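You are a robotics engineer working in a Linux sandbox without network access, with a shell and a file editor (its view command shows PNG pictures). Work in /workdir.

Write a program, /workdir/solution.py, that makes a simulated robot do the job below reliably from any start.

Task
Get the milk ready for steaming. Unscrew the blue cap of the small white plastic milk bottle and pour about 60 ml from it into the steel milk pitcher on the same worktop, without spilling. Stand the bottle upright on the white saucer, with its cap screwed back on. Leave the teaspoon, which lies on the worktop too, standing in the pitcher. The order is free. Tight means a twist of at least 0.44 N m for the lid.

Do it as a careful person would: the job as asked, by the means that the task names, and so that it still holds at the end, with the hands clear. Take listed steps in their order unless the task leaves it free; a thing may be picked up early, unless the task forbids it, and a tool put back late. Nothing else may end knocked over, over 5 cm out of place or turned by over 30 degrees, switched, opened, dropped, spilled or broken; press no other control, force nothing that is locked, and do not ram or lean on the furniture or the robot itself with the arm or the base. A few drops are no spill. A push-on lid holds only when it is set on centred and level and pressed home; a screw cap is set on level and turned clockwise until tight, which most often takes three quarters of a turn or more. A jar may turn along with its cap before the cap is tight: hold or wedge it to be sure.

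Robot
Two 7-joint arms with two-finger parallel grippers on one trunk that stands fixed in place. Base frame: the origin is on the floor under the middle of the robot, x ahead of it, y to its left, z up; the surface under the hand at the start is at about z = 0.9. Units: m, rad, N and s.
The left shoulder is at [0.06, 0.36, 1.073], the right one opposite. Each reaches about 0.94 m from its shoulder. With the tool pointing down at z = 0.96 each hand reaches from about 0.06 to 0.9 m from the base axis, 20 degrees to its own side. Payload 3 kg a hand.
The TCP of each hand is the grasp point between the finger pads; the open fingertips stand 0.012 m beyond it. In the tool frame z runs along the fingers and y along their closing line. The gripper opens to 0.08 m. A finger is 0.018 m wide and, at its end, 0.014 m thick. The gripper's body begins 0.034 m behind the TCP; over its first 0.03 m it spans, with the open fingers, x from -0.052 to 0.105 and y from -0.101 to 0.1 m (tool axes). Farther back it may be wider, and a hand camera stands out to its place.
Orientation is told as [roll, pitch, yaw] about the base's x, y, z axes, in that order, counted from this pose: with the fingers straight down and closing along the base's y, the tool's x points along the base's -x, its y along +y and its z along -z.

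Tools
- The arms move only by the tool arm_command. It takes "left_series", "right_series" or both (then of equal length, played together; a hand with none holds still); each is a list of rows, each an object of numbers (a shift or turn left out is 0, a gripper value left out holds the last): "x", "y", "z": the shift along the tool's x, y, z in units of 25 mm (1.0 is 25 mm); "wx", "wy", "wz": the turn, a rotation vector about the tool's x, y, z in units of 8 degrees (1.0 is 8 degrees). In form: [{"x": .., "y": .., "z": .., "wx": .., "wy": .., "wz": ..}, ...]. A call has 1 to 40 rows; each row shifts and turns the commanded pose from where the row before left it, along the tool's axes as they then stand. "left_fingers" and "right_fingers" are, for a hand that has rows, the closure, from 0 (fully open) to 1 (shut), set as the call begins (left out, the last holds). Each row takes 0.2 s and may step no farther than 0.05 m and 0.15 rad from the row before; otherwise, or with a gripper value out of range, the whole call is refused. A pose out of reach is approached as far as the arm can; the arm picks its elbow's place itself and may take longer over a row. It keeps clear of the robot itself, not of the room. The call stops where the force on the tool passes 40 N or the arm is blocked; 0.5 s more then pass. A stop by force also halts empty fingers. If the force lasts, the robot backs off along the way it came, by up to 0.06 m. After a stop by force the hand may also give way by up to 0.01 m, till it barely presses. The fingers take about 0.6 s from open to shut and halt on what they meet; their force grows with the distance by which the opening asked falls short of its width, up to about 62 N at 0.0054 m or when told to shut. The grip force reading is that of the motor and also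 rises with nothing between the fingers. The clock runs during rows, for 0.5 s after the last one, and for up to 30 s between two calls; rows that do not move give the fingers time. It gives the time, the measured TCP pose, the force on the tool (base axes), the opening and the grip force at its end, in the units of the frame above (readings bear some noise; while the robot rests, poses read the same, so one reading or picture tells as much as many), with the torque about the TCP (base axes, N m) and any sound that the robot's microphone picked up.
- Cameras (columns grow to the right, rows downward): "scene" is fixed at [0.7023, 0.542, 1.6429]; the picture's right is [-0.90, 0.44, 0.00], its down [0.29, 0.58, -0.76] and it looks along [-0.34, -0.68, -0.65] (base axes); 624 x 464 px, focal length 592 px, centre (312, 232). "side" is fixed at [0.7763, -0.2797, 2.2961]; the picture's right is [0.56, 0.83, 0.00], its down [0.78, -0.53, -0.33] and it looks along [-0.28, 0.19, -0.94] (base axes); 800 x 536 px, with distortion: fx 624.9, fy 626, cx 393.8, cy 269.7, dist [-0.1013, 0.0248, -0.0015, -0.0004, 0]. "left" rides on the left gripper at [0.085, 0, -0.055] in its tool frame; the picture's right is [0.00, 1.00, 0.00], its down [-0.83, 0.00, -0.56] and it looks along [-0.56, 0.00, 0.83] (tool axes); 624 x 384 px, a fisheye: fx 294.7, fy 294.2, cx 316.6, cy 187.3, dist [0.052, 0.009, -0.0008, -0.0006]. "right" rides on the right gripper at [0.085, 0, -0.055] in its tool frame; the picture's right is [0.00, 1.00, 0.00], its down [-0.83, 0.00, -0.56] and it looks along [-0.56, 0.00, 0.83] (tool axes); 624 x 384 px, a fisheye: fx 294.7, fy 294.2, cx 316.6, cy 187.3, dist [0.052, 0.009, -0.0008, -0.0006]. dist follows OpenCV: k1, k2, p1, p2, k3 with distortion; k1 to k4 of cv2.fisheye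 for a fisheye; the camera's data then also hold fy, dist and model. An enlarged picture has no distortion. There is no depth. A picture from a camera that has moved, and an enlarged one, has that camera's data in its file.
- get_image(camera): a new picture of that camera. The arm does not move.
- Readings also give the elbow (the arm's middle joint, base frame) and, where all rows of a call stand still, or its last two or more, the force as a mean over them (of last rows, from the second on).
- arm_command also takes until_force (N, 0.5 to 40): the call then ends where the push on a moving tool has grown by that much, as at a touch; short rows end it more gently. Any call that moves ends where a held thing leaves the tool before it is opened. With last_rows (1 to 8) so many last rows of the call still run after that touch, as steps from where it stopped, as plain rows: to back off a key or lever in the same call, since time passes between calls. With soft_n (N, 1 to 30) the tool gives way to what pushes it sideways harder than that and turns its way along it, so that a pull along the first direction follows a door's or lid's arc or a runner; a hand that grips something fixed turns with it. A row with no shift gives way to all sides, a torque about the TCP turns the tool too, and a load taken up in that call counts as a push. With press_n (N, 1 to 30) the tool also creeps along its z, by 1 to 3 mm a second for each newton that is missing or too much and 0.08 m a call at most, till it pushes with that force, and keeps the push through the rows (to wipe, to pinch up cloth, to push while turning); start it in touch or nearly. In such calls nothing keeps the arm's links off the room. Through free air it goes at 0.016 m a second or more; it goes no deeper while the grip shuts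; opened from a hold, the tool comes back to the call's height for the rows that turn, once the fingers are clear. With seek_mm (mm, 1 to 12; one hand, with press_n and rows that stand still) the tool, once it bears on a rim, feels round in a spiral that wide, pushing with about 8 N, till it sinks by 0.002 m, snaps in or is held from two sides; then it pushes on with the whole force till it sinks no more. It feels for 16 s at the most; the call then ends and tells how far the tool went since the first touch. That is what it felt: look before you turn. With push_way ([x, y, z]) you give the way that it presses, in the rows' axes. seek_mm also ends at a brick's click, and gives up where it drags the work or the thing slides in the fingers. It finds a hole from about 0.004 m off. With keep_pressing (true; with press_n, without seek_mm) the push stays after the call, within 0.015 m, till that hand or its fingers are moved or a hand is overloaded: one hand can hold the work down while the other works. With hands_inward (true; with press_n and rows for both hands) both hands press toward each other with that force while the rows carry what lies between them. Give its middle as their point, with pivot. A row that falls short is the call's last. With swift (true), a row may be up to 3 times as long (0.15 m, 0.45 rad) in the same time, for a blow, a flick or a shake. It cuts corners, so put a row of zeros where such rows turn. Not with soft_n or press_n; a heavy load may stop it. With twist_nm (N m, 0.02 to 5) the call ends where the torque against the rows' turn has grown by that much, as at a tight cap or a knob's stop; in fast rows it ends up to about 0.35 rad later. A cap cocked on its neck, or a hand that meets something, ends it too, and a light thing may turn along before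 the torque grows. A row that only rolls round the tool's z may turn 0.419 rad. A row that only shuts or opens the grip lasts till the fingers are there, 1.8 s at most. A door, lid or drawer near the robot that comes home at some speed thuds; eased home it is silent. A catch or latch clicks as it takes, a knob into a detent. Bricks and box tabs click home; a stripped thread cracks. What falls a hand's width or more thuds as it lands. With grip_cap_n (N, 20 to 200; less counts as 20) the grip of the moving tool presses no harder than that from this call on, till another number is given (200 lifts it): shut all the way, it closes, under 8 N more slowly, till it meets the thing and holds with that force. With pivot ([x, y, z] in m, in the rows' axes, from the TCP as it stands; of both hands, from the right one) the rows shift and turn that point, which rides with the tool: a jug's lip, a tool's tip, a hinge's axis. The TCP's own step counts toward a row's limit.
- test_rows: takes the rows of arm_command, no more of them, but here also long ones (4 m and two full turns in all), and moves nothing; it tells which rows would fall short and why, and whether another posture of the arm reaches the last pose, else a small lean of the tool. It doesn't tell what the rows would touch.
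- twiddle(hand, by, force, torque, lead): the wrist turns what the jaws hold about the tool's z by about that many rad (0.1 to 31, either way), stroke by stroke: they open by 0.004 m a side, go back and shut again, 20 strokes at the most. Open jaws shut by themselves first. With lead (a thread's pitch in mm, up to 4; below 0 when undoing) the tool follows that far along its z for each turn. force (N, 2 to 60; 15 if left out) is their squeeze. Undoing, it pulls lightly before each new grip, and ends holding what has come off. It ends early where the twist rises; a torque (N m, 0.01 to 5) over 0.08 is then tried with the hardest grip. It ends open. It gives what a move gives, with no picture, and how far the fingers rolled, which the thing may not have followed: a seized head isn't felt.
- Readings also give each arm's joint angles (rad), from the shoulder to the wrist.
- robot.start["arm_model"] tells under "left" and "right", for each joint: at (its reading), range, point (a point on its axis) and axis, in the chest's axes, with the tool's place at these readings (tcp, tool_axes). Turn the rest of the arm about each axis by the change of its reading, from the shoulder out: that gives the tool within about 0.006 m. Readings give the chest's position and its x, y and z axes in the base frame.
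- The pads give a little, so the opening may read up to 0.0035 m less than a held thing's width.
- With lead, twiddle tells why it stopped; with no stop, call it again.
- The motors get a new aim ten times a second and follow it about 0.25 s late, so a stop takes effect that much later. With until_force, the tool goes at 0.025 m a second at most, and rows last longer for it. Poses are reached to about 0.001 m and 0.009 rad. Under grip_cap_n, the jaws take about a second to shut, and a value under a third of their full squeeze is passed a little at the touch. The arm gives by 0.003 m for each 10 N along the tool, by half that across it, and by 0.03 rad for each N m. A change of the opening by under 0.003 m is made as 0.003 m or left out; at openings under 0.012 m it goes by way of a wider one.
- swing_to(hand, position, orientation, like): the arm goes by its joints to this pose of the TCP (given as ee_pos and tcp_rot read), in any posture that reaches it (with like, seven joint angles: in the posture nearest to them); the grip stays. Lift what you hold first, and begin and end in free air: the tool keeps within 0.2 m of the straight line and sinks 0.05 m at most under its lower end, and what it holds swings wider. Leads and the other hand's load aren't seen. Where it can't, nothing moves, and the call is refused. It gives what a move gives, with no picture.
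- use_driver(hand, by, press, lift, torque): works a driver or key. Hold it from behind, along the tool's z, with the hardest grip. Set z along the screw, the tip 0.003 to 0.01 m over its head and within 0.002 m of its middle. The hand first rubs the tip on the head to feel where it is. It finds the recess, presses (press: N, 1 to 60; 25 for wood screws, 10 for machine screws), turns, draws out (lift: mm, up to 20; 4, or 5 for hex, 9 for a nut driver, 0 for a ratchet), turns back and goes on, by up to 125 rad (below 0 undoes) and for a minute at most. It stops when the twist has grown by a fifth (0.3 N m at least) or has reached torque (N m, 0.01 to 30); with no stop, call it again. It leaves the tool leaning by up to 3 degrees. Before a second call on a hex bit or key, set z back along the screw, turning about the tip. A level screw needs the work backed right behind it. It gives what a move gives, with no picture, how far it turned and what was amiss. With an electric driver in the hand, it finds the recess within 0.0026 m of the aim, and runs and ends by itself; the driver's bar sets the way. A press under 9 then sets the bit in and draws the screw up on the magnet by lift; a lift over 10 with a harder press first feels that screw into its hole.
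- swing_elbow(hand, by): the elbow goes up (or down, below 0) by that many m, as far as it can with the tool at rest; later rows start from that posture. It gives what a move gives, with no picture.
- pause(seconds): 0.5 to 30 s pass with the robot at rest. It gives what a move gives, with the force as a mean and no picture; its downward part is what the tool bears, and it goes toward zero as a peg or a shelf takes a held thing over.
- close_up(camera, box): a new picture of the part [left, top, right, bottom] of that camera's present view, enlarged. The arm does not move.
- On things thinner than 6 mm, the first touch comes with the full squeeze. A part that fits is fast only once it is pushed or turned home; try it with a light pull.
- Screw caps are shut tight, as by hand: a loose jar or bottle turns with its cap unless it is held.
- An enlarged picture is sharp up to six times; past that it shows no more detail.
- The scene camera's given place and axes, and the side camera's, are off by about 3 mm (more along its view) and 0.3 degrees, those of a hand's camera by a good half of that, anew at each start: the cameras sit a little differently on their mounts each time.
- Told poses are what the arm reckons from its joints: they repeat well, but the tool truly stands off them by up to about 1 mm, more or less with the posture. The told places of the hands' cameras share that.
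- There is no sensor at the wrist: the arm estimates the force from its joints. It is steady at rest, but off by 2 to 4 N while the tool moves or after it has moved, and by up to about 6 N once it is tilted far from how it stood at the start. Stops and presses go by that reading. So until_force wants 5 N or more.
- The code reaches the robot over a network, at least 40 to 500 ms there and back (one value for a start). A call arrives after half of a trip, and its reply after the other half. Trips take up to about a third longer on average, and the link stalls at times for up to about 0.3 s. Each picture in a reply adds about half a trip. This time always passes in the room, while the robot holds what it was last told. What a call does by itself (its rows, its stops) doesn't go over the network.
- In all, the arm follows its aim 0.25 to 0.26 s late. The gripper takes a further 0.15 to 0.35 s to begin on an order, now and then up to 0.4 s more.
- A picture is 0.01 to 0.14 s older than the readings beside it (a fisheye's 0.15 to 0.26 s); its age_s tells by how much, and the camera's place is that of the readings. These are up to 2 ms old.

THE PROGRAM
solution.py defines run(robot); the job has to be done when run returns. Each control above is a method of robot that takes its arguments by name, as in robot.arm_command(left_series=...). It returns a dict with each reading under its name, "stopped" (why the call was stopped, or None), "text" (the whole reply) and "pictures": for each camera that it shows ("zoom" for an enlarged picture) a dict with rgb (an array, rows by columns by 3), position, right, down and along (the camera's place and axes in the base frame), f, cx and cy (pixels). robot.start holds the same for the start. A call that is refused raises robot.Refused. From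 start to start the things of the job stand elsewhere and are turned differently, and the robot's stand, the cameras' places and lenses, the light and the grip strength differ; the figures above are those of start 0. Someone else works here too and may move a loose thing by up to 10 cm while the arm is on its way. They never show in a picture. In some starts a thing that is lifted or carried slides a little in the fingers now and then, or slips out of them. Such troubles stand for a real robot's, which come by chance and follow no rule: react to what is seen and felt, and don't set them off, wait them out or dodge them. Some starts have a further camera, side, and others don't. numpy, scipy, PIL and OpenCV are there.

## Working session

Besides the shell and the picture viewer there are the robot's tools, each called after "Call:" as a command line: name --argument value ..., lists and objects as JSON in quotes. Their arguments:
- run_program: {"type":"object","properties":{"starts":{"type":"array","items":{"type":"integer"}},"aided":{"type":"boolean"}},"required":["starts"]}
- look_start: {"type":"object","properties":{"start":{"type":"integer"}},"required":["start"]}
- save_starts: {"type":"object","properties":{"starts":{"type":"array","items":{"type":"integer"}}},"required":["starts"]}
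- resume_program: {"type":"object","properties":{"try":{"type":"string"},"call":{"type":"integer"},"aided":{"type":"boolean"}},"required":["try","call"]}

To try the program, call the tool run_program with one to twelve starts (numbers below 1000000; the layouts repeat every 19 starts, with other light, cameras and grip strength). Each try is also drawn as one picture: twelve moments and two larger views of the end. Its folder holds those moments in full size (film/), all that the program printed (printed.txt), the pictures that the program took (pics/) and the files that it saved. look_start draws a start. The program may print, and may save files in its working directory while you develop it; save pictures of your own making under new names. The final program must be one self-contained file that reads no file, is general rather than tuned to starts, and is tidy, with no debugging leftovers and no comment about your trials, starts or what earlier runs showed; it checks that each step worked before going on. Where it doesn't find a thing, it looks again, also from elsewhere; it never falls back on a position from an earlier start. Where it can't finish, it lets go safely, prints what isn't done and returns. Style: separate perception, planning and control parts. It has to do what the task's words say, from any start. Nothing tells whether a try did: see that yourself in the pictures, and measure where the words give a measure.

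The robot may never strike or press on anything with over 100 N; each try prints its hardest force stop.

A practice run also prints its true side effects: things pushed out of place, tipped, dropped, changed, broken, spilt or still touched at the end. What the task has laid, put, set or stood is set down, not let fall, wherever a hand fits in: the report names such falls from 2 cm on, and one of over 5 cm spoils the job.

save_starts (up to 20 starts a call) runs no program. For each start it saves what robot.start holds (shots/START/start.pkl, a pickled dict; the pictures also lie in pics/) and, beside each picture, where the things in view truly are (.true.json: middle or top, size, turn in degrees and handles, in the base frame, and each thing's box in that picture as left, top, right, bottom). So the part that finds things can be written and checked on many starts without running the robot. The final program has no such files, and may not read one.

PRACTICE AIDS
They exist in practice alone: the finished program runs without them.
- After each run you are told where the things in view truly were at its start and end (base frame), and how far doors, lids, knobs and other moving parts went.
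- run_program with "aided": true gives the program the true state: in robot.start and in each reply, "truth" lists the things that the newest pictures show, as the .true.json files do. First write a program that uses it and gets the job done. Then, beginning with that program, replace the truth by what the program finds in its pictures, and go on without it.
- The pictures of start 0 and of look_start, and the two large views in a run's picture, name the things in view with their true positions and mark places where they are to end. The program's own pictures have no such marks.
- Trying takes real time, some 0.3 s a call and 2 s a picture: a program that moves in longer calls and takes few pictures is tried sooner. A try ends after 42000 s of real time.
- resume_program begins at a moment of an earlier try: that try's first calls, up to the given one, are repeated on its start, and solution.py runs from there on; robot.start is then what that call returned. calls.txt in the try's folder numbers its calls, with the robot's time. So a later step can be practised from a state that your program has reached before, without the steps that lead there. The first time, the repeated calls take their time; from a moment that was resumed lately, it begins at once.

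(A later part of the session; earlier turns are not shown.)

```bash
cd /workdir/dev && cat s_e.py wrap.py
```

```text
# ======================================================================================== control

class Trouble(Exception):
    """A step didn't work."""


class Body:
    """Moves the robot's arms, fingers and cameras, and keeps its latest readings."""

    def __init__(self, robot):
        self.robot, self.readings = robot, robot.start
        self.heading = dict.fromkeys(HANDS, 0.0)
        self.trim = dict.fromkeys(HANDS, np.zeros(6))
        self.hold = dict.fromkeys(HANDS)

    def call(self, control, **arguments):
        try:
            reply = getattr(self.robot, control)(**arguments)
        except self.robot.Refused as refusal:
            raise Trouble(f'the robot refused a call ({refusal})') from refusal
        if 'left_ee_pos' in reply:
            self.readings = reply
        return reply

    def pose(self, hand):
        axes = Rotation.from_euler('xyz', self.readings[hand + '_tcp_rot']).as_matrix() @ DOWN
        return pose_of(self.readings[hand + '_ee_pos'], axes, self.heading[hand])

    def joints(self, hand):
        return np.array(self.readings[hand + '_joint angles'])

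    def state(self):
        return {hand: (self.pose(hand), self.joints(hand)) for hand in HANDS}

    def gap(self, hand):
        return self.readings[hand + '_finger_gap']

    def holds(self, hand):
        return self.hold[hand] and self.hold[hand].name

    def holder(self, name):
        return next((hand for hand in HANDS if self.holds(hand) == name), None)

    def load(self, hand):
        return self.hold[hand].balls if self.hold[hand] else NO_LOAD

    def balls(self, hand):
        return balls_at(self.pose(hand), np.vstack([HAND_BALLS, finger_balls(self.gap(hand)), self.load(hand)]))

    def rows(self, hand, poses):
        rows = []
        for first, second in zip([self.pose(hand)] + poses, poses):
            axes = axes_of(first)
            shift = (second - first)[:3] @ axes / 0.025
            swing = Rotation.from_matrix(axes.T @ axes_of(second)).as_rotvec() / np.radians(8)
            rows.append(dict(zip(('x', 'y', 'z', 'wx', 'wy', 'wz'), map(float, [*shift, *swing]))))
        return rows

    def can_follow(self, hand, poses):
        """Whether the robot itself finds that the hand can go through these poses."""
        path = densely([self.pose(hand)] + poses, 0.3, 0.7)[1:]
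        try:
            reply = self.call('test_rows', **{hand + '_series': self.rows(hand, path)})
        except Trouble:
            return False
        return 'would fall short' not in reply['text']

    def play(self, paths, **options):
        """Takes the hands through equally long lists of poses, a row each; tells why they stopped."""
        count = len(next(iter(paths.values())))
        for first in range(0, count, 40):
            parts = {hand: path[first:first + 40] for hand, path in paths.items()}
            reply = self.call('arm_command', **options,
                              **{hand + '_series': self.rows(hand, part) for hand, part in parts.items()})
            self.heading.update({hand: part[-1][3] for hand, part in parts.items()})
            if reply['stopped']:
                return reply['stopped']
        return None

    def eased(self, hand, poses, pace, count=None):
        """Poses for the rows that lead through these, gently starting and stopping at each."""
        path = []
        for first, second in zip([self.pose(hand)] + poses, poses):
            rows = count or steps_between(first, second, 0.031 * pace, 0.093 * pace) + 1
            path += [first + (second - first) * (1 - np.cos(np.pi * k / rows)) / 2 for k in range(1, rows + 1)]
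        return path

    def move(self, hand, *poses, pace=1.0):
        pace *= {'body': 0.55, 'bottle': 0.7, 'spoon': 0.8}.get(self.holds(hand), 1)
        stopped = self.play({hand: self.eased(hand, list(poses), pace) + [poses[-1]]})
        miss = self.pose(hand) - poses[-1]
        if stopped or np.linalg.norm(miss[:3]) > 0.006 or np.linalg.norm(miss[3:]) > 0.06:
            raise Trouble(f'the {hand} hand did not get where it was sent ({stopped or "it fell short"})')

    def move_both(self, goals):
        count = max(len(self.eased(hand, [goal], 1.0)) for hand, goal in goals.items())
        stopped = self.play({hand: self.eased(hand, [goal], 1.0, count) + [goal] for hand, goal in goals.items()})
        if stopped:
            raise Trouble(f'the hands were stopped ({stopped})')

    def touch(self, hand, goal, force, stride=0.002):
        """Moves slowly toward a pose until the hand meets something; tells whether it did."""
        start = self.pose(hand)
        path = list(np.linspace(start, goal, steps_between(start, goal, stride, 0.05) + 1)[1:])
        stopped = self.play({hand: path}, until_force=force)
        if stopped and 'as much as was asked' not in stopped:
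            raise Trouble(f'the {hand} hand was stopped ({stopped})')
        return bool(stopped)

    def fingers(self, hand, gap, force=200, rows=5):
        self.call('arm_command', **{hand + '_series': [{'x': 0}] * rows, hand + '_fingers': 1 - gap / 0.08},
                  grip_cap_n=force)

    def grips(self, hand, least, most):
        """Whether the fingers press on something whose width lies between these two."""
        return least < self.gap(hand) < most and self.readings[hand + '_gripper_force'] > 10

    def twiddle(self, hand, **arguments):
        before = self.joints(hand)[6]
        reply = self.call('twiddle', hand=hand, **arguments)
        self.heading[hand] += (self.joints(hand)[6] - before) * (1 if hand == 'left' else -1)
        return reply

    def seen(self, picture, hand):
        own = np.vstack([HAND_BALLS[:7], finger_balls(self.gap(hand)), self.load(hand)])
        hidden = np.vstack([balls_at(self.pose(hand), own), self.balls(other(hand))])
        return View(picture, hand, self.trim[hand]).hide(hidden)

    def look(self, hand):
        return self.seen(self.call('get_image', camera=hand)['pictures'][hand], hand)

    def zoom(self, wide, point, radius):
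        """An enlarged picture of what lies around a point in a hand's wide view; None if out of sight."""
        middle, half = wide.project(point), radius / wide.pixel_size(point)
        size = np.array(wide.grey.shape[::-1])
        if ((middle < 0.3 * half) | (middle > size - 0.3 * half)).any():
            return None
        return self.zoom_box(wide.camera, np.r_[np.maximum(middle - half, 0), np.minimum(middle + half, size)])

    def zoom_box(self, hand, box):
        return self.seen(self.call('close_up', camera=hand, box=[int(edge) for edge in box])['pictures']['zoom'], hand)




# ---------------------------------------------------------------- dev only
import pickle, traceback, time, sys
np.set_printoptions(precision=4, suppress=True, linewidth=220)
LOG = open('log.txt', 'w')
def log(*a): print(*a, file=LOG, flush=True)
TRUTH = {}
class Proxy:
    def __init__(s, r): s.r = r; s.start = r.start; s.Refused = r.Refused; s.n = 0; s.last = r.start; s.shown = {}; s.note(r.start)
    def note(s, o):
        for t in o.get('truth') or []:
            TRUTH[t['name']] = t
            if t['name'] in ('milk bottle', 'lid', 'teaspoon', 'milk pitcher', 'saucer'):
                k = (t['centre'], t['yaw'], t['tilt'])
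                if s.shown.get(t['name']) != k: s.shown[t['name']] = k; log('      T', t['name'], *k)
    def __getattr__(s, name):
        def f(**kw):
            s.n += 1
            fr = [x.name for x in traceback.extract_stack() if x.name in vars(Job)]
            short = {k: (len(v) if k.endswith('series') else np.round(v, 3).tolist() if isinstance(v, float) else v) for k, v in kw.items()}
            try: o = getattr(s.r, name)(**kw)
            except Exception as e: log(s.n, name, short, 'REFUSED', e); raise
            if name == 'test_rows':
                if 'short' in o['text']: log(s.n, 'test', o['text'][:200])
                return o
            if 'left_ee_pos' in o: s.last = o
            l = s.last
            hs = [h for h in HANDS if h + '_series' in kw or kw.get('hand') == h]
            log(s.n, f"t={l['clock']:.1f}", '/'.join(fr[-2:]), name, str(short).replace("'", '').replace('_series', ''), *[f"| {h[0]} {l[h+'_ee_pos']} {l[h+'_tcp_rot']} F{l[h+'_contact_force']} g{l[h+'_finger_gap']} {l[h+'_gripper_force']} el{np.round(l[h+'_elbow'],2).tolist()}" for h in hs], '| STOP ' + str(o['stopped']) if o.get('stopped') else '')
            if name == 'twiddle' or o.get('stopped') or 'sound' in o['text']: log('   ', {k: v for k, v in o.items() if k not in ('text', 'pictures', 'truth', 'clock', 'stopped') and not any(w in k for w in ('chest', 'joint', 'elbow', 'left_', 'right_'))}, [l[h + '_ft_torque'] for h in hs])
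            s.note(o)
            return o
        return f
_seen = Body.seen
def seen(self, picture, hand):
    v = _seen(self, picture, hand); v.n = self.robot.n
    pickle.dump(dict(pic=picture, hand=hand, trim=self.trim[hand], free=np.packbits(v.free), pose={h: self.pose(h) for h in HANDS}, gap={h: self.gap(h) for h in HANDS}, truth={k: t for k, t in TRUTH.items() if k in ('milk bottle', 'lid', 'teaspoon', 'milk pitcher', 'saucer')}, clock=self.readings['clock'], state=self.state(), where=[x.name for x in traceback.extract_stack() if x.name in vars(Job)], places=dict(JOB[0].places), job={k: (set(v) if isinstance(v, set) else list(v) if isinstance(v, list) else v) for k, v in vars(JOB[0]).items() if k in ('in_doubt', 'levels', 'cap_is_tight', 'spoon_grip')}, hold={h: k and (k.name, k.axes, k.origin) for h, k in self.hold.items()}), open(f'v{v.n:03d}.pkl', 'wb'))
    return v
Body.seen = seen
JOB = []
_init = Job.__init__
def init(self, robot): _init(self, robot); JOB.append(self)
Job.__init__ = init
_refine = refine
def refine(name, view, place):
    p, f = _refine(name, view, place)
    if JOB[0].planner.room: log('   refine', name, p, round(f, 2))
    return p, f
_held = locate_held
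def locate_held(name, view, axes, origin, hinge):
    a, o, f = _held(name, view, axes, origin, hinge)
    log('   held', name, 'shift', ((o - origin) * 1e3).round(1), 'swing', round(np.degrees(Rotation.from_matrix(a @ axes.T).as_rotvec() @ hinge), 1), 'at', o, 'fit', round(f, 2)); return a, o, f
_ml = milk_level
def milk_level(*a):
    h, sc = _ml(*a); b = JOB[0].body; log('   level', round(h * 1e3, 1), 'ml', round(milk_below(h), 1), 'score', round(sc, 2), 'tilt', round(np.degrees(np.arccos(b.hold['right'].place(b.pose('right'))[0][2, 2])), 1), 't', b.readings['clock']); return h, sc
_hc = handle_contrast
def handle_contrast(*a):
    c = _hc(*a); log('   contrast', c); return c
_trouble = Trouble.__init__
def trouble(self, *a): _trouble(self, *a); log('   TROUBLE', *a)
Trouble.__init__ = trouble
_choose = Job.choose
def choose(self, *a, **k):
    t = time.time(); o = _choose(self, *a, **k)
    log('   choose', o and (o.hand, o.poses[-1], float(round(o.cost, 2)), len(o.poses)), round(time.time() - t, 1), 's'); return o
Job.choose = choose
_survey = Job.survey
def survey(self, *a):
    _survey(self, *a); log('   survey', self.span, self.places, {h: t * 1e3 for h, t in self.body.trim.items()})
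    r = self.planner.room; pickle.dump(dict(span=self.span, places=dict(r.places), bare=r.bare, open=r.open_space, trim=self.body.trim, start={k: v for k, v in self.body.robot.start.items() if k != 'pictures'}), open('room.pkl', 'wb'))
Job.survey = survey
def resumed(robot, name, call):
    import glob
    P = Proxy(robot); P.n = call; R = pickle.load(open(f'/workdir/runs/{name}/room.pkl', 'rb'))
    st = P.start; P.start = R['start']; job = Job(P); P.start = st; b = job.body; b.readings = st; b.trim = R['trim']
    f = [f for f in sorted(glob.glob(f'/workdir/runs/{name}/v*.pkl')) if int(f[-7:-4]) <= call][-1]; d = pickle.load(open(f, 'rb'))
    job.span = R.get('span', (0.33, 1.05)); vars(job).update(d.get('job', {})); job.places.update(d['places']); job.planner.room = Room(job.places, R['bare'], R['open'])
    for h in HANDS:
        b.heading[h] = d['pose'][h][3]
        if d['hold'][h] and b.gap(h) < 0.075:
            p = d['pose'][h]; n, a, o = d['hold'][h]; b.hold[h] = Hold(n, p, axes_of(p) @ a, to_base(p, o))
    pickle.dump(R, open('room.pkl', 'wb'))
    return job
_run = run
def run(robot):
    try: _run(Proxy(robot))
    except Exception: log(traceback.format_exc()); print(traceback.format_exc()[-300:])
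```

```bash
cd /workdir/dev && sed -n 1,300p s_f.py
```

```text
# ============================================================================================ job

LOOK_RADIUS = {'bottle': 0.05, 'lying bottle': 0.11, 'pitcher': 0.07, 'saucer': 0.085, 'spoon': 0.095, 'cap': 0.05}
GOOD_FIT = {'bottle': 0.45, 'lying bottle': 0.34, 'pitcher': 0.4, 'saucer': 0.4, 'spoon': 0.38, 'cap': 0.4}
HELD_FIT, LEVEL_FIT, HANDLE_CONTRAST = 0.4, 0.22, 0.25
# For each hold: the openings of the fingers between which it is sound, and the force of the grip.
GRIPS = {'bottle': (0.03, 0.046, 45), 'cap': (0.036, 0.046, 45), 'body': (0.058, 0.074, 50),
         'spoon': (0.0008, 0.03, 60)}
MAY_SHARE_A_PLACE = {'bottle': ['saucer', 'lying bottle'], 'lying bottle': ['saucer', 'bottle', 'spoon'],
                     'saucer': ['bottle'], 'cap': ['saucer'], 'pitcher': ['spoon'], 'spoon': []}
OTHER_POSTURE = {'bottle': 'lying bottle', 'lying bottle': 'bottle'}
ATTEMPTS = 7


class Job:
    """The steps of the job. Each takes up the work from wherever a trouble has left it."""

    def __init__(self, robot):
        self.body, self.planner = Body(robot), Planner(robot.start)
        self.places, self.in_doubt, self.span = {}, set(), None
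        self.cap_is_tight = True
        self.spoon_grip = None
        self.levels = []

    # ---- looking

    def survey(self):
        """Looks over the whole worktop with both hands."""
        body, wides, zooms = self.body, [], []
        body.move_both({hand: pose_at([body.pose(hand)[0], SURVEY[0][hand][1], 1.31]) for hand in HANDS})
        for stop in SURVEY:
            body.move_both(stop)
            for hand in HANDS:
                wides.append(body.look(hand))
                if not stop[hand][3]:
                    zooms.append(body.zoom_box(hand, (160, 0, 472, 300)))
        views, body.trim = wides + zooms, calibrate(wides)
        for view in views:
            view.mount(body.trim[view.camera])
        bare = bare_worktop(wides)
        self.span = front, back = worktop_span(bare)
        for name in 'bottle', 'saucer', 'pitcher', 'spoon':
            guesses = self.plausible(name, search(name, views, (front, -0.45), (back - 0.05, 0.36)))
            fits = [max((refine(name, view, guess) for view in views), key=lambda found: found[1])
                    for guess in guesses]
            if not fits:
                raise Trouble(f'the {name} is not to be seen')
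            self.places[name] = max(fits, key=lambda found: min(found[1], GOOD_FIT[name]))[0]
        self.planner.room = Room(self.places, *map_worktop(bare, self.places.values()))

    def plausible(self, name, guesses):
        """The guesses at a thing's place that lie on the worktop, where no other thing is."""
        taken = [place for each, place in self.places.items() if each not in [name, *MAY_SHARE_A_PLACE[name]]]
        return [self.resting(name, guess) for guess in guesses if self.span[0] + 0.015 < guess[0] < self.span[1] - 0.015
                and all(apart(guess, place) > 0.035 for place in taken)]

    def resting(self, name, place):
        on_saucer = name != 'saucer' and 'saucer' in self.places and apart(place, self.places['saucer']) < 0.04
        return np.r_[at_height(place, TABLE + SAUCER_FLOOR * on_saucer), place[3]]

    def spot(self, name, hand, near):
        """Finds a thing near a place in a hand's present view; tells whether it did."""
        wide = self.body.look(hand)
        for guesses in lambda: [near], lambda: self.plausible(name, search(name, [wide], near - 0.14, near + 0.14, 3)):
            for guess in guesses():
                close = self.body.zoom(wide, guess[:3] + OUTLINES[name][0][0][0, 2] * Z, LOOK_RADIUS[name])
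                place, fit = refine(name, close, guess) if close else (None, 0)
                if fit > GOOD_FIT[name]:
                    self.places[name] = place
                    self.in_doubt.discard(name)
                    return True
        return False

    def find(self, name, hand):
        """Looks for a thing from one side after another, and then all over the worktop."""
        last = self.places[name]
        sweep = [(place, 0) for place in sorted(SWEEP, key=lambda place: apart(place, last))]
        self.in_doubt.add(name)
        for place, attempt in [(last, 0), (last, 1), (last, 2), *sweep, (last, 3), (last, 4), (last, 5)]:
            option = self.choose(self.planner.viewpoints(hand, place, self.body.load(hand), attempt), needed=False)
            if not option:
                continue
            self.go(option)
            if self.spot(name, hand, place):
                return
            if name in OTHER_POSTURE and self.spot(OTHER_POSTURE[name], hand, place):
                del self.places[name]
                raise Trouble(f'the {name} has turned out to be the {OTHER_POSTURE[name]}')
        raise Trouble(f'the {name} is not to be seen')

    def measure(self, hand, eye):
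        """Sees with a hand's camera how the bottle or the cap lies in the fingers; tells whether it could."""
        body = self.body
        hold, pose = body.hold[hand], body.pose(hand)
        axes, origin = hold.place(pose)
        view = body.zoom(body.look(eye), origin - 0.008 * Z, 0.04)
        axes, origin, fit = locate_held(hold.name, view, axes, origin, axes_of(pose)[:, 1]) if view else (0, 0, 0)
        if fit > HELD_FIT:
            body.hold[hand] = Hold(hold.name, pose, axes, origin)
        return fit > HELD_FIT

    def mind_load(self, option):
        """Trims an option to how the bottle or the cap now lies in the fingers."""
        before = self.body.hold[option.hand]
        if before and before.name != 'spoon' and self.measure(option.hand, option.hand):
            option.adapt(before, self.body.hold[option.hand])

    def still_there(self, name, option, eye):
        """Whether the thing that an option aims at is seen in its place. Trims the option to it."""
        before = self.places[name]
        if not self.spot(name, eye, before):
            self.in_doubt.add(name)
            return False
        after = self.places[name]
        if apart(before, after) + (0.02 if name == 'pitcher' else 0.06) * abs(wrap(after[3] - before[3])) > 0.012:
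            return False
        option.follow(before, np.r_[after[:3], before[3]] if name in ROUND_TOPS else after)
        return True

    def watch_pitcher(self, option, needed):
        """Posts the other hand where it sees into the pitcher while an option is carried out."""
        planner, hold = self.planner, self.body.hold[option.hand]
        swept = planner.swept(option, self.body.joints(option.hand), hold)
        lookout = self.choose(planner.lookouts(option, hold), swept, needed)
        if needed or lookout and lookout.cost < 10:
            self.go(lookout)
            planner.used_lookouts.append(lookout.eye)
            if not self.still_there('pitcher', option, lookout.hand):
                raise Trouble('the pitcher is not where it was')

    # ---- getting about

    def choose(self, options, avoid=NO_LOAD, needed=True):
        """The best option that the robot can carry out."""
        body, arms = self.body, self.planner.arms
        avoid = {other(hand): np.vstack([avoid, body.balls(hand), arms[hand].forearm(body.joints(hand))])
                 for hand in HANDS}
        for option in self.planner.rank(options, body.state(), avoid)[:12]:
            if body.can_follow(option.hand, option.route + option.poses[1:]):
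                return option
        if needed:
            raise Trouble('no clear way was found')
        return None

    def raise_elbow(self, hand):
        """Brings up an elbow that has sunk, so that the forearm stays over the clutter."""
        sag = self.planner.arms[hand].elbow_sag(self.body.joints(hand))
        if sag > 0.015:
            self.body.call('swing_elbow', hand=hand, by=float(sag))

    def go(self, option):
        """Takes a hand to an option's first pose; what it has lifted off the worktop is carried low."""
        body, hand, low = self.body, option.hand, None
        self.raise_elbow(hand)
        if body.holds(hand) in RESTING:
            low = self.choose(self.planner.carries(option, body.pose(hand), body.hold[hand]), needed=False)
        body.move(hand, *(low.route + low.poses[1:] if low else option.route))

    def travel(self, hand, goal, height):
        start = self.body.pose(hand)
        if np.abs(start - goal).max() > 0.01:
            self.raise_elbow(hand)
            self.body.move(hand, *self.planner.arms[hand].route(start, goal, height))

    def park(self, *hands):
        for hand in hands:
            self.travel(hand, PARK[hand], 1.3)

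    def approach(self, name, options, hand):
        """Takes a hand along the best option to its last pose but one, with an eye on the thing."""
        hidden_before = False
        for _ in range(6):
            if name in self.in_doubt:
                self.find(name, hand)
            option = self.choose(options())
            if option.hand != hand:
                self.park(hand)
            hand = option.hand
            self.go(option)
            self.mind_load(option)
            if self.still_there(name, option, hand):
                if not self.body.hold[hand]:
                    self.body.fingers(hand, option.gap)
                self.body.move(hand, option.poses[1], pace=0.7)
                if self.still_there(name, option, hand) or hidden_before and name in self.in_doubt:
                    self.in_doubt.discard(name)
                    return option
                hidden_before = name in self.in_doubt
                self.body.move(hand, option.poses[0], pace=0.7)
        raise Trouble(f'the {name} does not stay in place')

    def take(self, hand, hold):
        """Shuts a hand, and makes sure that it has the thing."""
        least, most, force = GRIPS[hold.name]
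        self.body.fingers(hand, 0, force, rows=9)
        if not self.body.grips(hand, least, most):
            self.body.fingers(hand, min(most + 0.02, 0.08))
            raise Trouble(f'the {hand} hand did not get hold of the {hold.name}')
        self.body.hold[hand] = hold

    def put_down(self, option):
        """Ends a setting: lowers the held thing till it stands, lets go and draws the hand away."""
        body, hand, name = self.body, option.hand, self.body.holds(option.hand)
        body.move(hand, shifted(option.poses[2], 0.008 * Z), pace=0.6)
        if not body.touch(hand, shifted(option.poses[2], -0.012 * Z), 7.0):
            raise Trouble(f'the {name} met nothing to stand on')
        body.hold[hand] = None
        self.places[name] = option.place * [1, 1, 1, name == 'spoon']
        body.fingers(hand, body.gap(hand) + 0.018 if name == 'spoon' else 0.07)
        body.move(hand, shifted(body.pose(hand), 0.035 * Z), pace=0.7)

    def put_aside(self, hand, goal):
        """Puts what a hand holds down where either hand can take it to the goal."""
        hold = self.body.hold[hand]
        spots = self.planner.relay_spots(0.1 if hold.name == 'spoon' else 0.07, goal)
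        option = self.choose(self.planner.settings(hand, hold, spots))
        self.go(option)
        self.mind_load(option)
        self.put_down(option)

    # ---- the bottle

    def lift(self, name, hand, *onward):
        """Takes the loose cap, or the bottle by its cap, such that the hand also reaches the places that follow."""
        body = self.body
        option = self.approach(name, lambda: self.planner.cap_grasps(hand, name, onward), hand)
        if body.touch(hand, option.poses[2], 8.0) and body.pose(hand)[2] > option.poses[2][2] + 0.003:
            raise Trouble(f'the {hand} hand met something on its way down to the cap')
        pose = body.pose(hand)
        self.take(hand, Hold(name, pose, turn(Z, pose[3]), self.places[name][:3] + ROUND_TOPS[name][1] * Z))
        del self.places[name]
        body.move(hand, shifted(pose, 0.028 * Z), pace=0.5)
        self.measure(hand, hand)

    def raise_fallen_bottle(self):
        """If the bottle lies on its side, takes it with the right hand and brings it upright to the meeting place."""
        body = self.body
        if 'lying bottle' in self.places:
            self.park('left')
            option = self.approach('lying bottle', self.planner.body_grasps, 'right')
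            if body.touch('right', option.poses[2], 8.0, 0.003) and body.pose('right')[2] > option.poses[2][2] + 0.006:
                raise Trouble('the right hand met something on its way down to the bottle')
            self.take('right', BODY_HOLD)
            del self.places['lying bottle']
            body.move('right', option.poses[1], pace=0.7)
            self.travel('right', WAY_IN[0], WAY_IN[0][2])
            body.move('right', WAY_IN[1], STATION)

    def bring_bottle(self, hand, *onward):
        """Gets the closed bottle to hang from this hand, from the other one or from the worktop."""
        body = self.body
        if not self.cap_is_tight:
            raise Trouble('the open bottle has been dropped')
        if not body.holder('bottle') and self.planner.cap_pitch(hand, self.places['bottle']) is None:
            self.park(hand)
            self.lift('bottle', other(hand))
        if body.holds(other(hand)) == 'bottle':
            self.put_aside(other(hand), onward[0])
        if body.holds(hand) != 'bottle':
            self.park(other(hand))
            self.lift('bottle', hand, *onward)

    def hand_over(self):
        """Gives the bottle that hangs from the left hand to the right one, which takes it by its body."""
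        body = self.body
        self.park('right')
        option = self.choose([self.planner.offering(body.hold['left'])])
        self.go(option)
        self.mind_load(option)
        body.move('left', option.poses[0])
        body.fingers('right', 0.08, rows=1)
        body.move('right', *WAY_IN)
        body.move('right', STATION, pace=0.5)
        self.take('right', Hold('body', body.pose('right'), turn(Z, np.pi / 2), MEETING))
        if np.linalg.norm(body.pose('left')[4:]) > 0.05:
            self.grip_top()

    def hand_back(self):
        """If the right hand has the bottle's body, leaves the bottle to hang from the left hand."""
        body = self.body
        if body.holds('right') == 'body':
            if not body.hold['left']:
                self.grip_top()
            body.hold['right'] = None
            body.fingers('right', 0.08)
            body.move('right', shifted(body.pose('right'), -0.09 * Y), pace=0.6)
            body.move('right', WAY_IN[0], PARK['right'])

    def lip(self):
        return self.body.hold['right'].place(self.body.pose('right'))[1]

    def present_bottle(self, aside=(0.02, 0)):
        """Holds the bottle upright at the meeting place, with the left hand over it."""
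        now, upright = self.body.pose('right'), self.body.hold['right'].pose_for(MEETING, np.pi / 2)
        if apart(now, upright) > 0.03:
            self.travel('left', PARK['left'] if now[2] > MEETING[2] else STAND_BY, STAND_BY[2])
        self.travel('right', upright, max(now[2], upright[2]))
        self.travel('left', pose_at(MEETING + [*aside, 0.09]), MEETING[2] + 0.08)

    def hold_bottle_aside(self):
```

```bash
cd /workdir/dev && sed -n 301,600p s_f.py
```

```text
        self.park('left')
        self.travel('right', ASIDE, ASIDE[2])

    def view_bottle(self):
        """Sees how the bottle lies in the right hand, and how the cap lies in the left one if it is there."""
        for aside in (0.02, 0), (0.02, 0.015), (0.01, -0.015):
            self.present_bottle(aside)
            if self.measure('right', 'left') and (not self.body.hold['left'] or self.measure('left', 'left')):
                return
        raise Trouble('the top of the bottle or the cap is not to be seen')

    def grip_top(self):
        """Centres the open left hand on the top of the bottle that the right hand holds, and shuts it."""
        body = self.body
        body.hold['left'] = None
        body.fingers('left', 0.07)
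        self.view_bottle()
        self.present_bottle()
        grasp = pose_at(self.lip() + (CAP_GRASP - BOTTLE_HEIGHT) * Z, -np.pi / 2)
        body.move('left', shifted(grasp, 0.04 * Z), grasp, pace=0.8)
        self.shut_on_top()

    def shut_on_top(self):
        pose = self.body.pose('left')
        self.take('left', Hold('bottle', pose, turn(Z, pose[3]), pose[:3] + (CAP_TOP - CAP_GRASP) * Z))
        self.measure('left', 'left')

    def unscrew(self):
        body = self.body
        body.hold['left'], self.cap_is_tight = None, False
        for _ in range(2):
            if 'come off' in body.twiddle('left', by=-12.0, force=45, torque=2.0, lead=-3)['text']:
                pose = body.pose('left')
                body.hold['left'] = Hold('cap', pose, turn(Z, pose[3]), pose[:3] + (CAP_TOP - CAP_GRASP) * Z)
                body.move('left', shifted(pose, 0.03 * Z), pace=0.4)
                return
        raise Trouble('the cap did not come off')

    def take_cap(self):
        """Gets the cap into the left hand: off the bottle, or from wherever it fell."""
        body = self.body
        if not body.hold['left']:
            self.present_bottle()
            if cap_shows(body.look('left'), self.lip()):
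                self.places.pop('cap', None)
                self.grip_top()
            else:
                self.places.setdefault('cap', np.r_[at_height(MEETING, TABLE), 0])
                self.in_doubt.add('cap')
                self.hold_bottle_aside()
                self.lift('cap', 'left')
        if body.holds('left') == 'bottle':
            self.unscrew()

    def open_bottle(self):
        self.raise_fallen_bottle()
        if self.body.holds('right') != 'body':
            self.bring_bottle('left', at_height(MEETING, TABLE))
            self.hand_over()
        self.take_cap()
        self.view_bottle()

    def screw_cap_on(self):
        body = self.body
        self.open_bottle()
        self.view_bottle()
        seat = body.hold['left'].pose_for(self.lip() + 0.006 * Z, 0)
        body.move('left', shifted(seat, 0.04 * Z), shifted(seat, 0.016 * Z), pace=0.6)
        body.touch('left', shifted(seat, -0.008 * Z), 6.0)
        if body.pose('left')[2] > seat[2] + 0.004:
            body.play({'left': [body.pose('left')] * 5}, press_n=8, seek_mm=4)
        body.hold['left'] = None
        reply = body.twiddle('left', by=14.0, force=30, torque=0.65, lead=3)
        if 'rose to the torque' not in reply['text'] or reply['fingers rolled'] < 2.5:
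            raise Trouble('the cap did not run down its thread')
        self.shut_on_top()
        pose = body.pose('left')
        if not body.touch('left', shifted(pose, 0.015 * Z), 8.0):
            body.hold['left'] = Hold('cap', pose, *body.hold['left'].place(pose))
            body.move('left', shifted(pose, 0.04 * Z), pace=0.4)
            raise Trouble('the cap did not stand a light pull')
        self.cap_is_tight = True
        body.move('left', pose)

    def close_bottle(self):
        if not self.cap_is_tight:
            self.screw_cap_on()

    def stand_bottle(self):
        body, saucer = self.body, self.places['saucer']
        hand = 'left' if self.planner.cap_pitch('left', saucer) == 0 else 'right'
        self.raise_fallen_bottle()
        self.hand_back()
        self.bring_bottle(hand, saucer)
        self.put_down(self.approach('saucer', lambda: self.planner.settings(
            hand, body.hold[hand], [(self.places['saucer'][:3] + SAUCER_FLOOR * Z, 0)]), hand))
        self.find('bottle', hand)
        if apart(self.places['bottle'], self.places['saucer']) > 0.015:
            raise Trouble('the bottle does not stand in the middle of the saucer')

    # ---- pouring

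    def pour(self):
        body = self.body
        self.open_bottle()
        if 'pitcher' in self.in_doubt:
            self.hold_bottle_aside()
            self.find('pitcher', 'left')
            self.view_bottle()
        self.travel('left', STAND_BY, STAND_BY[2])
        option = self.choose(self.planner.pours(body.hold['right'], body.joints('right')))
        self.go(option)
        self.watch_pitcher(option, needed=True)
        try:
            body.move('right', option.poses[1], pace=0.5)
            if not self.still_there('pitcher', option, 'left') and 'pitcher' not in self.in_doubt:
                raise Trouble('the pitcher is not where it was')
            self.fill(option.heading)
        finally:
            self.raise_elbow('right')
            body.move('right', option.poses[0], pace=0.5)

    def gauge(self, wide):
        """Reads the level in the pitcher; tells how much has been poured in all."""
        pitcher = self.places['pitcher']
        bounds = self.levels[-1] + np.array([-0.002, 0.008]) if self.levels else (0.025, 0.072)
        for _ in range(2):
            view = self.body.zoom(wide, pitcher[:3] + 0.07 * Z, 0.05)
            height, fit = milk_level(view, pitcher, *bounds) if view else (0, 0)
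            if fit > LEVEL_FIT:
                self.levels.append(height)
                self.in_doubt.discard('pitcher')
                return milk_below(height) - milk_below(self.levels[0])
        self.in_doubt.add('pitcher')
        raise Trouble('the level of the milk is not to be seen')

    def fill(self, heading):
        """Tilts the bottle bit by bit, while the left hand's camera follows the level in the pitcher."""
        body, wide, tilts = self.body, self.body.look('left'), [TILTS[0]]
        poses = np.array([self.planner.pour_pose(body.hold['right'], heading, tilt)[0] for tilt in TILTS])

        def tip(onward):
            tilts.extend(onward)
            if body.play({'right': [np.array([np.interp(tilt, TILTS, each) for each in poses.T]) for tilt in onward]}):
                raise Trouble('the pouring hand was stopped')

        poured, tilt = self.gauge(wide), np.radians(38)
        try:
            for _ in range(3):
                if poured > TARGET_ML - 5:
                    return
                self.raise_elbow('right')
                tip(np.linspace(tilts[-1], tilt, 7)[1:])
                dosing, wait = Dosing(tilt, body.readings['clock'] - 1.5, poured), None
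                for _ in range(40):
                    poured = self.gauge(wide)
                    wait = dosing.update(body.readings['clock'], poured)
                    if wait is not None:
                        break
                    tip(np.linspace(tilts[-1], dosing.tilt, 3)[1:])
                tilt = tilts[-1]
                tip([tilt] * int(round((wait or 0) / 0.2)) + list(tilt - np.radians([7, 13, 16, 16, 16, 16, 16])))
                poured = self.gauge(wide)
            if poured < TARGET_ML - 10:
                raise Trouble('too little milk has come out')
        finally:
            tip(np.linspace(tilts[-1], TILTS[0], 2 + int((tilts[-1] - TILTS[0]) / 0.07))[1:])

    # ---- the spoon

    def nearer_hand(self, name):
        return 'left' if self.places[name][1] > 0 else 'right'

    def kind_of_pinch(self):
        for kind, most in ('stand', 12), ('carry', np.inf):
            option = self.choose(self.planner.spoon_grasps(self.places['spoon'], kind), needed=False)
            if option and option.cost < most:
                return kind
        return 'reach'

    def lift_spoon(self, kind):
        body = self.body
        option = self.approach('spoon', lambda: self.planner.spoon_grasps(self.places['spoon'], kind),
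                               self.nearer_hand('spoon'))
        hand = option.hand
        if body.touch(hand, shifted(option.poses[2], -0.005 * Z), 5.0):
            body.move(hand, shifted(body.pose(hand), 0.0007 * Z))
        self.take(hand, option.hold)
        del self.places['spoon']
        self.spoon_grip = kind
        body.move(hand, shifted(body.pose(hand), 0.028 * Z), pace=0.5)

    def fetch_spoon(self):
        """Gets the spoon into a hand that can stand it, laying it down in a better place first if need be."""
        for _ in range(8):
            hand = self.body.holder('spoon')
            if hand and self.spoon_grip == 'stand':
                return hand
            if hand:
                self.put_aside(hand, [0.55, 0])
                continue
            self.park(*HANDS)
            if 'spoon' in self.in_doubt:
                self.find('spoon', self.nearer_hand('spoon'))
            else:
                self.lift_spoon(self.kind_of_pinch())
        raise Trouble('the spoon cannot be taken so as to stand it')

    def spoon_stands(self, hand):
        self.park(other(hand))
        self.body.fingers(hand, 0.08, rows=1)
        self.find('pitcher', hand)
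        pitcher = self.places['pitcher']
        view = self.body.zoom(self.body.look(hand), pitcher[:3] + RIM_HEIGHT * Z, 0.05)
        return view is not None and handle_contrast(view, pitcher) > HANDLE_CONTRAST

    def stand_spoon(self):
        body = self.body
        maybe_in = 'spoon' in self.in_doubt and apart(self.places['spoon'], self.places['pitcher']) < 0.08
        if maybe_in and self.spoon_stands(self.nearer_hand('pitcher')):
            return
        hand = self.fetch_spoon()
        self.park(other(hand))
        lost = 'pitcher' in self.in_doubt
        if lost:
            self.find('pitcher', hand)
        option = self.choose(self.planner.spoon_standings(hand, body.hold[hand]))
        self.go(option)
        if not lost:
            self.watch_pitcher(option, needed=False)
        if body.touch(hand, option.poses[1], 7.0, 0.004):
            body.move(hand, option.poses[0], pace=0.6)
            self.spoon_grip = 'carry'
            raise Trouble('the spoon met something on its way into the pitcher')
        body.touch(hand, 1.8 * option.poses[2] - 0.8 * option.poses[1], 5.0)
        body.hold[hand], self.places['spoon'] = None, self.places['pitcher']
        self.in_doubt.add('spoon')
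        body.fingers(hand, 0.014)
        back = shifted(body.pose(hand), -0.04 * axes_of(body.pose(hand))[:, 2])
        body.move(hand, back, self.planner.arms[hand].drawn_in(shifted(back, 0.12 * Z)), pace=0.6)
        if not self.spoon_stands(hand):
            raise Trouble('the spoon does not show in the pitcher')

    # ---- troubles

    def recover(self):
        """Finds out what the hands still hold, and draws empty hands back from what they were at."""
        body = self.body
        body.call('pause', seconds=1.5)
        for hand in HANDS:
            hold, pose = body.hold[hand], body.pose(hand)
            if hold and not body.grips(hand, *GRIPS[hold.name][:2]):
                body.hold[hand], name = None, 'bottle' if hold.name == 'body' else hold.name
                if name != 'bottle' or body.holds(other(hand)) not in ('bottle', 'body'):
                    self.places[name] = self.resting(name, np.r_[hold.place(pose)[1], 0])
                    self.in_doubt.add(name)
            self.raise_elbow(hand)
            if not body.hold[hand] and pose[2] < 1.28:
                back = self.planner.arms[hand].drawn_in(shifted(pose, -0.09 * axes_of(pose)[:, 2]))
                body.play({hand: body.eased(hand, [back], 0.6)})

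    def attempt(self, step):
        """Tries a step until it works; tells whether it did."""
        for number in range(ATTEMPTS):
            try:
                if number:
                    self.recover()
                step()
                return True
            except Trouble as trouble:
                print('Trouble:', trouble)
        return False

    def let_go(self):
        """Puts down whatever the hands hold, and takes them out of the way."""
        body = self.body
        self.recover()
        for hand in HANDS:
            if body.holds(hand) in ('cap', 'spoon'):
                if body.holds('right') == 'body':
                    self.hold_bottle_aside()
                self.put_aside(hand, MEETING)
        self.hand_back()
        if body.holder('bottle'):
            self.put_aside(body.holder('bottle'), MEETING)
        self.park(*HANDS)


def run(robot):
    job = Job(robot)
    steps = [(job.survey, 'finding the things'), (job.pour, 'pouring the milk'),
             (job.close_bottle, 'screwing the cap back on'), (job.stand_bottle, 'standing the bottle on the saucer'),
             (job.stand_spoon, 'standing the spoon in the pitcher')]
    while steps and job.attempt(steps[0][0]):
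        del steps[0]
    if not job.attempt(job.let_go):
        steps.append((job.let_go, 'getting the hands clear'))
    if steps:
        print('Not done:', ', '.join(words for _, words in steps))
```

Call:
run_program --starts '[100,101,102,103,104,105,106,107,108,109,110,111]'

```text
start 100: the program ran to its end; ended at 389 s after 203 calls; force stops 0; side effects: none; picture: runs/020_start100/film.png
truly, at the start (base frame, m): milk bottle middle [0.443, -0.146, 0.976], turned 41.0 degrees; milk pitcher middle [0.418, 0.194, 0.948], turned -159.0 degrees; saucer middle [0.681, -0.13, 0.909], turned -16.0 degrees; teaspoon middle [0.606, 0.125, 0.907], turned 60.0 degrees; steam wand middle [0.521, 0.375, 1.104], turned to 42.0 degrees (shut 0.0, open 65.0); power button middle [0.545, 0.455, 1.164], slid to -0.0 (shut 0.0, open 0.002); espresso button middle [0.571, 0.467, 1.164], slid to -0.0 (shut 0.0, open 0.002); long coffee button middle [0.596, 0.479, 1.164], slid to -0.0 (shut 0.0, open 0.002); steam dial middle [0.587, 0.465, 1.123], turned to 0.0 degrees (shut 0.0, open -60.0); rinse button middle [0.622, 0.49, 1.164], slid to -0.0 (shut 0.0, open 0.002); lid middle [0.443, -0.146, 1.048], turned 41.0 degrees; chocolate syrup lid middle [0.338, -0.484, 1.104], turned to 163.0 degrees (shut 0.0, open 165.0); syrup cap middle [0.403, -0.619, 1.202], turned 130.0 degrees; drip grid middle [0.606, 0.423, 0.932], turned 25.0 degrees; stemmed glass middle [0.405, -0.415, 0.981], turned 90.0 degrees; water tank middle [0.464, 0.555, 1.0], turned 25.0 degrees
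truly, at the end (base frame, m): milk bottle middle [0.681, -0.13, 0.987], turned -18.0 degrees; milk pitcher middle [0.418, 0.194, 0.948], turned -159.0 degrees; saucer middle [0.681, -0.13, 0.909], turned -16.0 degrees; teaspoon middle [0.407, 0.198, 0.968], turned -127.0 degrees; syrup cap middle [0.403, -0.619, 1.202], turned 130.0 degrees; hopper lid middle [0.51, 0.656, 1.222], turned 25.0 degrees; chocolate syrup lid middle [0.338, -0.484, 1.104], turned to 163.0 degrees (shut 0.0, open 165.0); power button middle [0.545, 0.455, 1.164], slid to -0.0 (shut 0.0, open 0.002); espresso button middle [0.571, 0.467, 1.164], slid to -0.0 (shut 0.0, open 0.002); long coffee button middle [0.596, 0.479, 1.164], slid to -0.0 (shut 0.0, open 0.002); rinse button middle [0.622, 0.49, 1.164], slid to -0.0 (shut 0.0, open 0.002); steam wand middle [0.521, 0.375, 1.104], turned to 42.0 degrees (shut 0.0, open 65.0); steam dial middle [0.587, 0.465, 1.123], turned to 0.0 degrees (shut 0.0, open -60.0); syrup bottle middle [0.403, -0.619, 1.054], turned 130.0 degrees; coffee machine middle [0.528, 0.593, 1.063], turned 25.0 degrees; chocolate syrup bottle middle [0.357, -0.523, 1.003], turned 116.0 degrees
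truly, parts that move: steam wand turns from 0 (shut) to 65 (open) degrees: 42 at the start, 42 to 42 on the way, 42 at the end; power button slides from 0 (shut) to 2 (open) mm: -0 at the start, -0 to -0 on the way, -0 at the end; espresso button slides from 0 (shut) to 2 (open) mm: -0 at the start, -0 to -0 on the way, -0 at the end; long coffee button slides from 0 (shut) to 2 (open) mm: -0 at the start, -0 to -0 on the way, -0 at the end; steam dial turns from 0 (shut) to -60 (open) degrees: 0 at the start, 0 to 0 on the way, 0 at the end; rinse button slides from 0 (shut) to 2 (open) mm: -0 at the start, -0 to -0 on the way, -0 at the end; chocolate syrup lid turns from 0 (shut) to 165 (open) degrees: 163 at the start, 163 to 163 on the way, 163 at the end; top island drawer slides from 0 (shut) to 420 (open) mm: 0 at the start, 0 to 0 on the way, 0 at the end

start 101: the program ran to its end; ended at 369 s after 197 calls; force stops 0; side effects: none; picture: runs/020_start101/film.png
truly, at the start (base frame, m): milk bottle middle [0.394, -0.188, 0.976], turned -82.0 degrees; milk pitcher middle [0.634, 0.166, 0.948], turned 93.0 degrees; saucer middle [0.622, -0.284, 0.909], turned -43.0 degrees; teaspoon middle [0.472, 0.037, 0.907], turned -4.0 degrees; steam wand middle [0.471, 0.375, 1.104], turned to 42.0 degrees (shut 0.0, open 65.0); lid middle [0.394, -0.188, 1.048], turned -82.0 degrees; power button middle [0.495, 0.455, 1.164], slid to -0.0 (shut 0.0, open 0.002); chocolate syrup lid middle [0.288, -0.484, 1.104], turned to 163.0 degrees (shut 0.0, open 165.0); espresso button middle [0.521, 0.467, 1.164], slid to -0.0 (shut 0.0, open 0.002); steam dial middle [0.537, 0.465, 1.123], turned to 0.0 degrees (shut 0.0, open -60.0);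 long coffee button middle [0.546, 0.479, 1.164], slid to -0.0 (shut 0.0, open 0.002); rinse button middle [0.572, 0.49, 1.164], slid to -0.0 (shut 0.0, open 0.002); syrup cap middle [0.353, -0.619, 1.202], turned 130.0 degrees; stemmed glass middle [0.355, -0.415, 0.981], turned 90.0 degrees; drip grid middle [0.556, 0.423, 0.932], turned 25.0 degrees; chocolate syrup bottle middle [0.307, -0.523, 1.003], turned 116.0 degrees
truly, at the end (base frame, m): milk bottle middle [0.622, -0.284, 0.987], turned -139.0 degrees; milk pitcher middle [0.634, 0.166, 0.948], turned 93.0 degrees; saucer middle [0.622, -0.284, 0.909], turned -42.0 degrees; teaspoon middle [0.643, 0.184, 0.967], turned -156.0 degrees; syrup cap middle [0.353, -0.619, 1.202], turned 130.0 degrees; hopper lid middle [0.46, 0.656, 1.222], turned 25.0 degrees; power button middle [0.495, 0.455, 1.164], slid to -0.0 (shut 0.0, open 0.002); espresso button middle [0.521, 0.467, 1.164], slid to -0.0 (shut 0.0, open 0.002); long coffee button middle [0.546, 0.479, 1.164], slid to -0.0 (shut 0.0, open 0.002); chocolate syrup lid middle [0.288, -0.484, 1.104], turned to 163.0 degrees (shut 0.0, open 165.0); rinse button middle [0.572, 0.49, 1.164], slid to -0.0 (shut 0.0, open 0.002); steam dial middle [0.537, 0.465, 1.123], turned to 0.0 degrees (shut 0.0, open -60.0); steam wand middle [0.471, 0.375, 1.104], turned to 42.0 degrees (shut 0.0, open 65.0); syrup bottle middle [0.353, -0.619, 1.054], turned 130.0 degrees; coffee machine middle [0.478, 0.593, 1.063], turned 25.0 degrees; chocolate syrup bottle middle [0.307, -0.523, 1.003], turned 116.0 degrees
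truly, parts that move: steam wand turns from 0 (shut) to 65 (open) degrees: 42 at the start, 42 to 42 on the way, 42 at the end; power button slides from 0 (shut) to 2 (open) mm: -0 at the start, -0 to -0 on the way, -0 at the end; chocolate syrup lid turns from 0 (shut) to 165 (open) degrees: 163 at the start, 163 to 163 on the way, 163 at the end; espresso button slides from 0 (shut) to 2 (open) mm: -0 at the start, -0 to -0 on the way, -0 at the end; steam dial turns from 0 (shut) to -60 (open) degrees: 0 at the start, 0 to 0 on the way, 0 at the end; long coffee button slides from 0 (shut) to 2 (open) mm: -0 at the start, -0 to -0 on the way, -0 at the end; rinse button slides from 0 (shut) to 2 (open) mm: -0 at the start, -0 to -0 on the way, -0 at the end

start 102: the program ran to its end; ended at 524 s after 277 calls; force stops 0; side effects: none; picture: runs/020_start102/film.png
truly, at the start (base frame, m): milk bottle middle [0.46, -0.177, 0.976], turned -138.0 degrees; milk pitcher middle [0.581, 0.135, 0.948], turned 29.0 degrees; saucer middle [0.77, -0.132, 0.909], turned -69.0 degrees; teaspoon middle [0.892, 0.211, 0.907], turned 70.0 degrees; lid middle [0.46, -0.177, 1.048], turned -138.0 degrees; chocolate syrup lid middle [0.388, -0.434, 1.104], turned to 163.0 degrees (shut 0.0, open 165.0); stemmed glass middle [0.455, -0.365, 0.981], turned 90.0 degrees; steam wand middle [0.571, 0.425, 1.104], turned to 42.0 degrees (shut 0.0, open 65.0); syrup cap middle [0.453, -0.569, 1.202], turned 130.0 degrees; power button middle [0.595, 0.505, 1.164], slid to -0.0 (shut 0.0, open 0.002); espresso button middle [0.621, 0.517, 1.164], slid to -0.0 (shut 0.0, open 0.002); long coffee button middle [0.646, 0.529, 1.164], slid to -0.0 (shut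 0.0, open 0.002); chocolate syrup bottle middle [0.407, -0.473, 1.003], turned 116.0 degrees; steam dial middle [0.637, 0.515, 1.123], turned to 0.0 degrees (shut 0.0, open -60.0); shot glass middle [0.611, -0.409, 0.934], turned 20.0 degrees; rinse button middle [0.672, 0.54, 1.164], slid to -0.0 (shut 0.0, open 0.002)
truly, at the end (base frame, m): milk bottle middle [0.77, -0.132, 0.987], turned -179.0 degrees; milk pitcher middle [0.581, 0.135, 0.948], turned 29.0 degrees; saucer middle [0.77, -0.132, 0.909], turned -69.0 degrees; teaspoon middle [0.607, 0.146, 0.968], turned -179.0 degrees; syrup cap middle [0.453, -0.569, 1.202], turned 130.0 degrees; chocolate syrup lid middle [0.388, -0.434, 1.104], turned to 163.0 degrees (shut 0.0, open 165.0); power button middle [0.595, 0.505, 1.164], slid to -0.0 (shut 0.0, open 0.002); hopper lid middle [0.56, 0.706, 1.222], turned 25.0 degrees; espresso button middle [0.621, 0.517, 1.164], slid to -0.0 (shut 0.0, open 0.002); steam wand middle [0.571, 0.425, 1.104], turned to 42.0 degrees (shut 0.0, open 65.0); long coffee button middle [0.646, 0.529, 1.164], slid to -0.0 (shut 0.0, open 0.002); syrup bottle middle [0.453, -0.569, 1.054], turned 130.0 degrees; steam dial middle [0.637, 0.515, 1.123], turned to 0.0 degrees (shut 0.0, open -60.0); rinse button middle [0.672, 0.54, 1.164], slid to -0.0 (shut 0.0, open 0.002); chocolate syrup bottle middle [0.407, -0.473, 1.003], turned 116.0 degrees; coffee bean bag middle [0.577, -0.665, 1.002]
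truly, parts that move: chocolate syrup lid turns from 0 (shut) to 165 (open) degrees: 163 at the start, 163 to 163 on the way, 163 at the end; steam wand turns from 0 (shut) to 65 (open) degrees: 42 at the start, 42 to 42 on the way, 42 at the end; power button slides from 0 (shut) to 2 (open) mm: -0 at the start, -0 to -0 on the way, -0 at the end; espresso button slides from 0 (shut) to 2 (open) mm: -0 at the start, -0 to -0 on the way, -0 at the end; long coffee button slides from 0 (shut) to 2 (open) mm: -0 at the start, -0 to -0 on the way, -0 at the end; steam dial turns from 0 (shut) to -60 (open) degrees: 0 at the start, 0 to 0 on the way, 0 at the end; rinse button slides from 0 (shut) to 2 (open) mm: -0 at the start, -0 to -0 on the way, -0 at the end
Trouble: no clear way was found
Trouble: the left hand did not get hold of the spoon
Trouble: the left hand did not get hold of the spoon

start 103: the program ran to its end; ended at 489 s after 220 calls; force stops 0; side effects: none; picture: runs/020_start103/film.png
truly, at the start (base frame, m): milk bottle middle [0.403, -0.24, 0.976], turned -176.0 degrees; milk pitcher middle [0.543, -0.085, 0.948], turned 113.0 degrees; saucer middle [0.714, -0.177, 0.909], turned 90.0 degrees; teaspoon middle [0.863, 0.18, 0.907], turned -118.0 degrees; chocolate syrup lid middle [0.338, -0.484, 1.104], turned to 163.0 degrees (shut 0.0, open 165.0); syrup cap middle [0.403, -0.619, 1.202], turned 130.0 degrees; lid middle [0.403, -0.24, 1.048], turned -176.0 degrees; stemmed glass middle [0.405, -0.415, 0.981], turned 90.0 degrees; chocolate syrup bottle middle [0.357, -0.523, 1.003], turned 116.0 degrees; syrup bottle middle [0.403, -0.619, 1.054], turned 130.0 degrees; shot glass middle [0.561, -0.459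, 0.934], turned 20.0 degrees; shot glass middle [0.513, -0.53, 0.934], turned 130.0 degrees; steam wand middle [0.521, 0.375, 1.104], turned to 42.0 degrees (shut 0.0, open 65.0); sprinkle dish middle [0.538, -0.612, 0.923], turned 90.0 degrees; power button middle [0.545, 0.455, 1.164], slid to -0.0 (shut 0.0, open 0.002); coffee bean bag middle [0.527, -0.715, 1.002]
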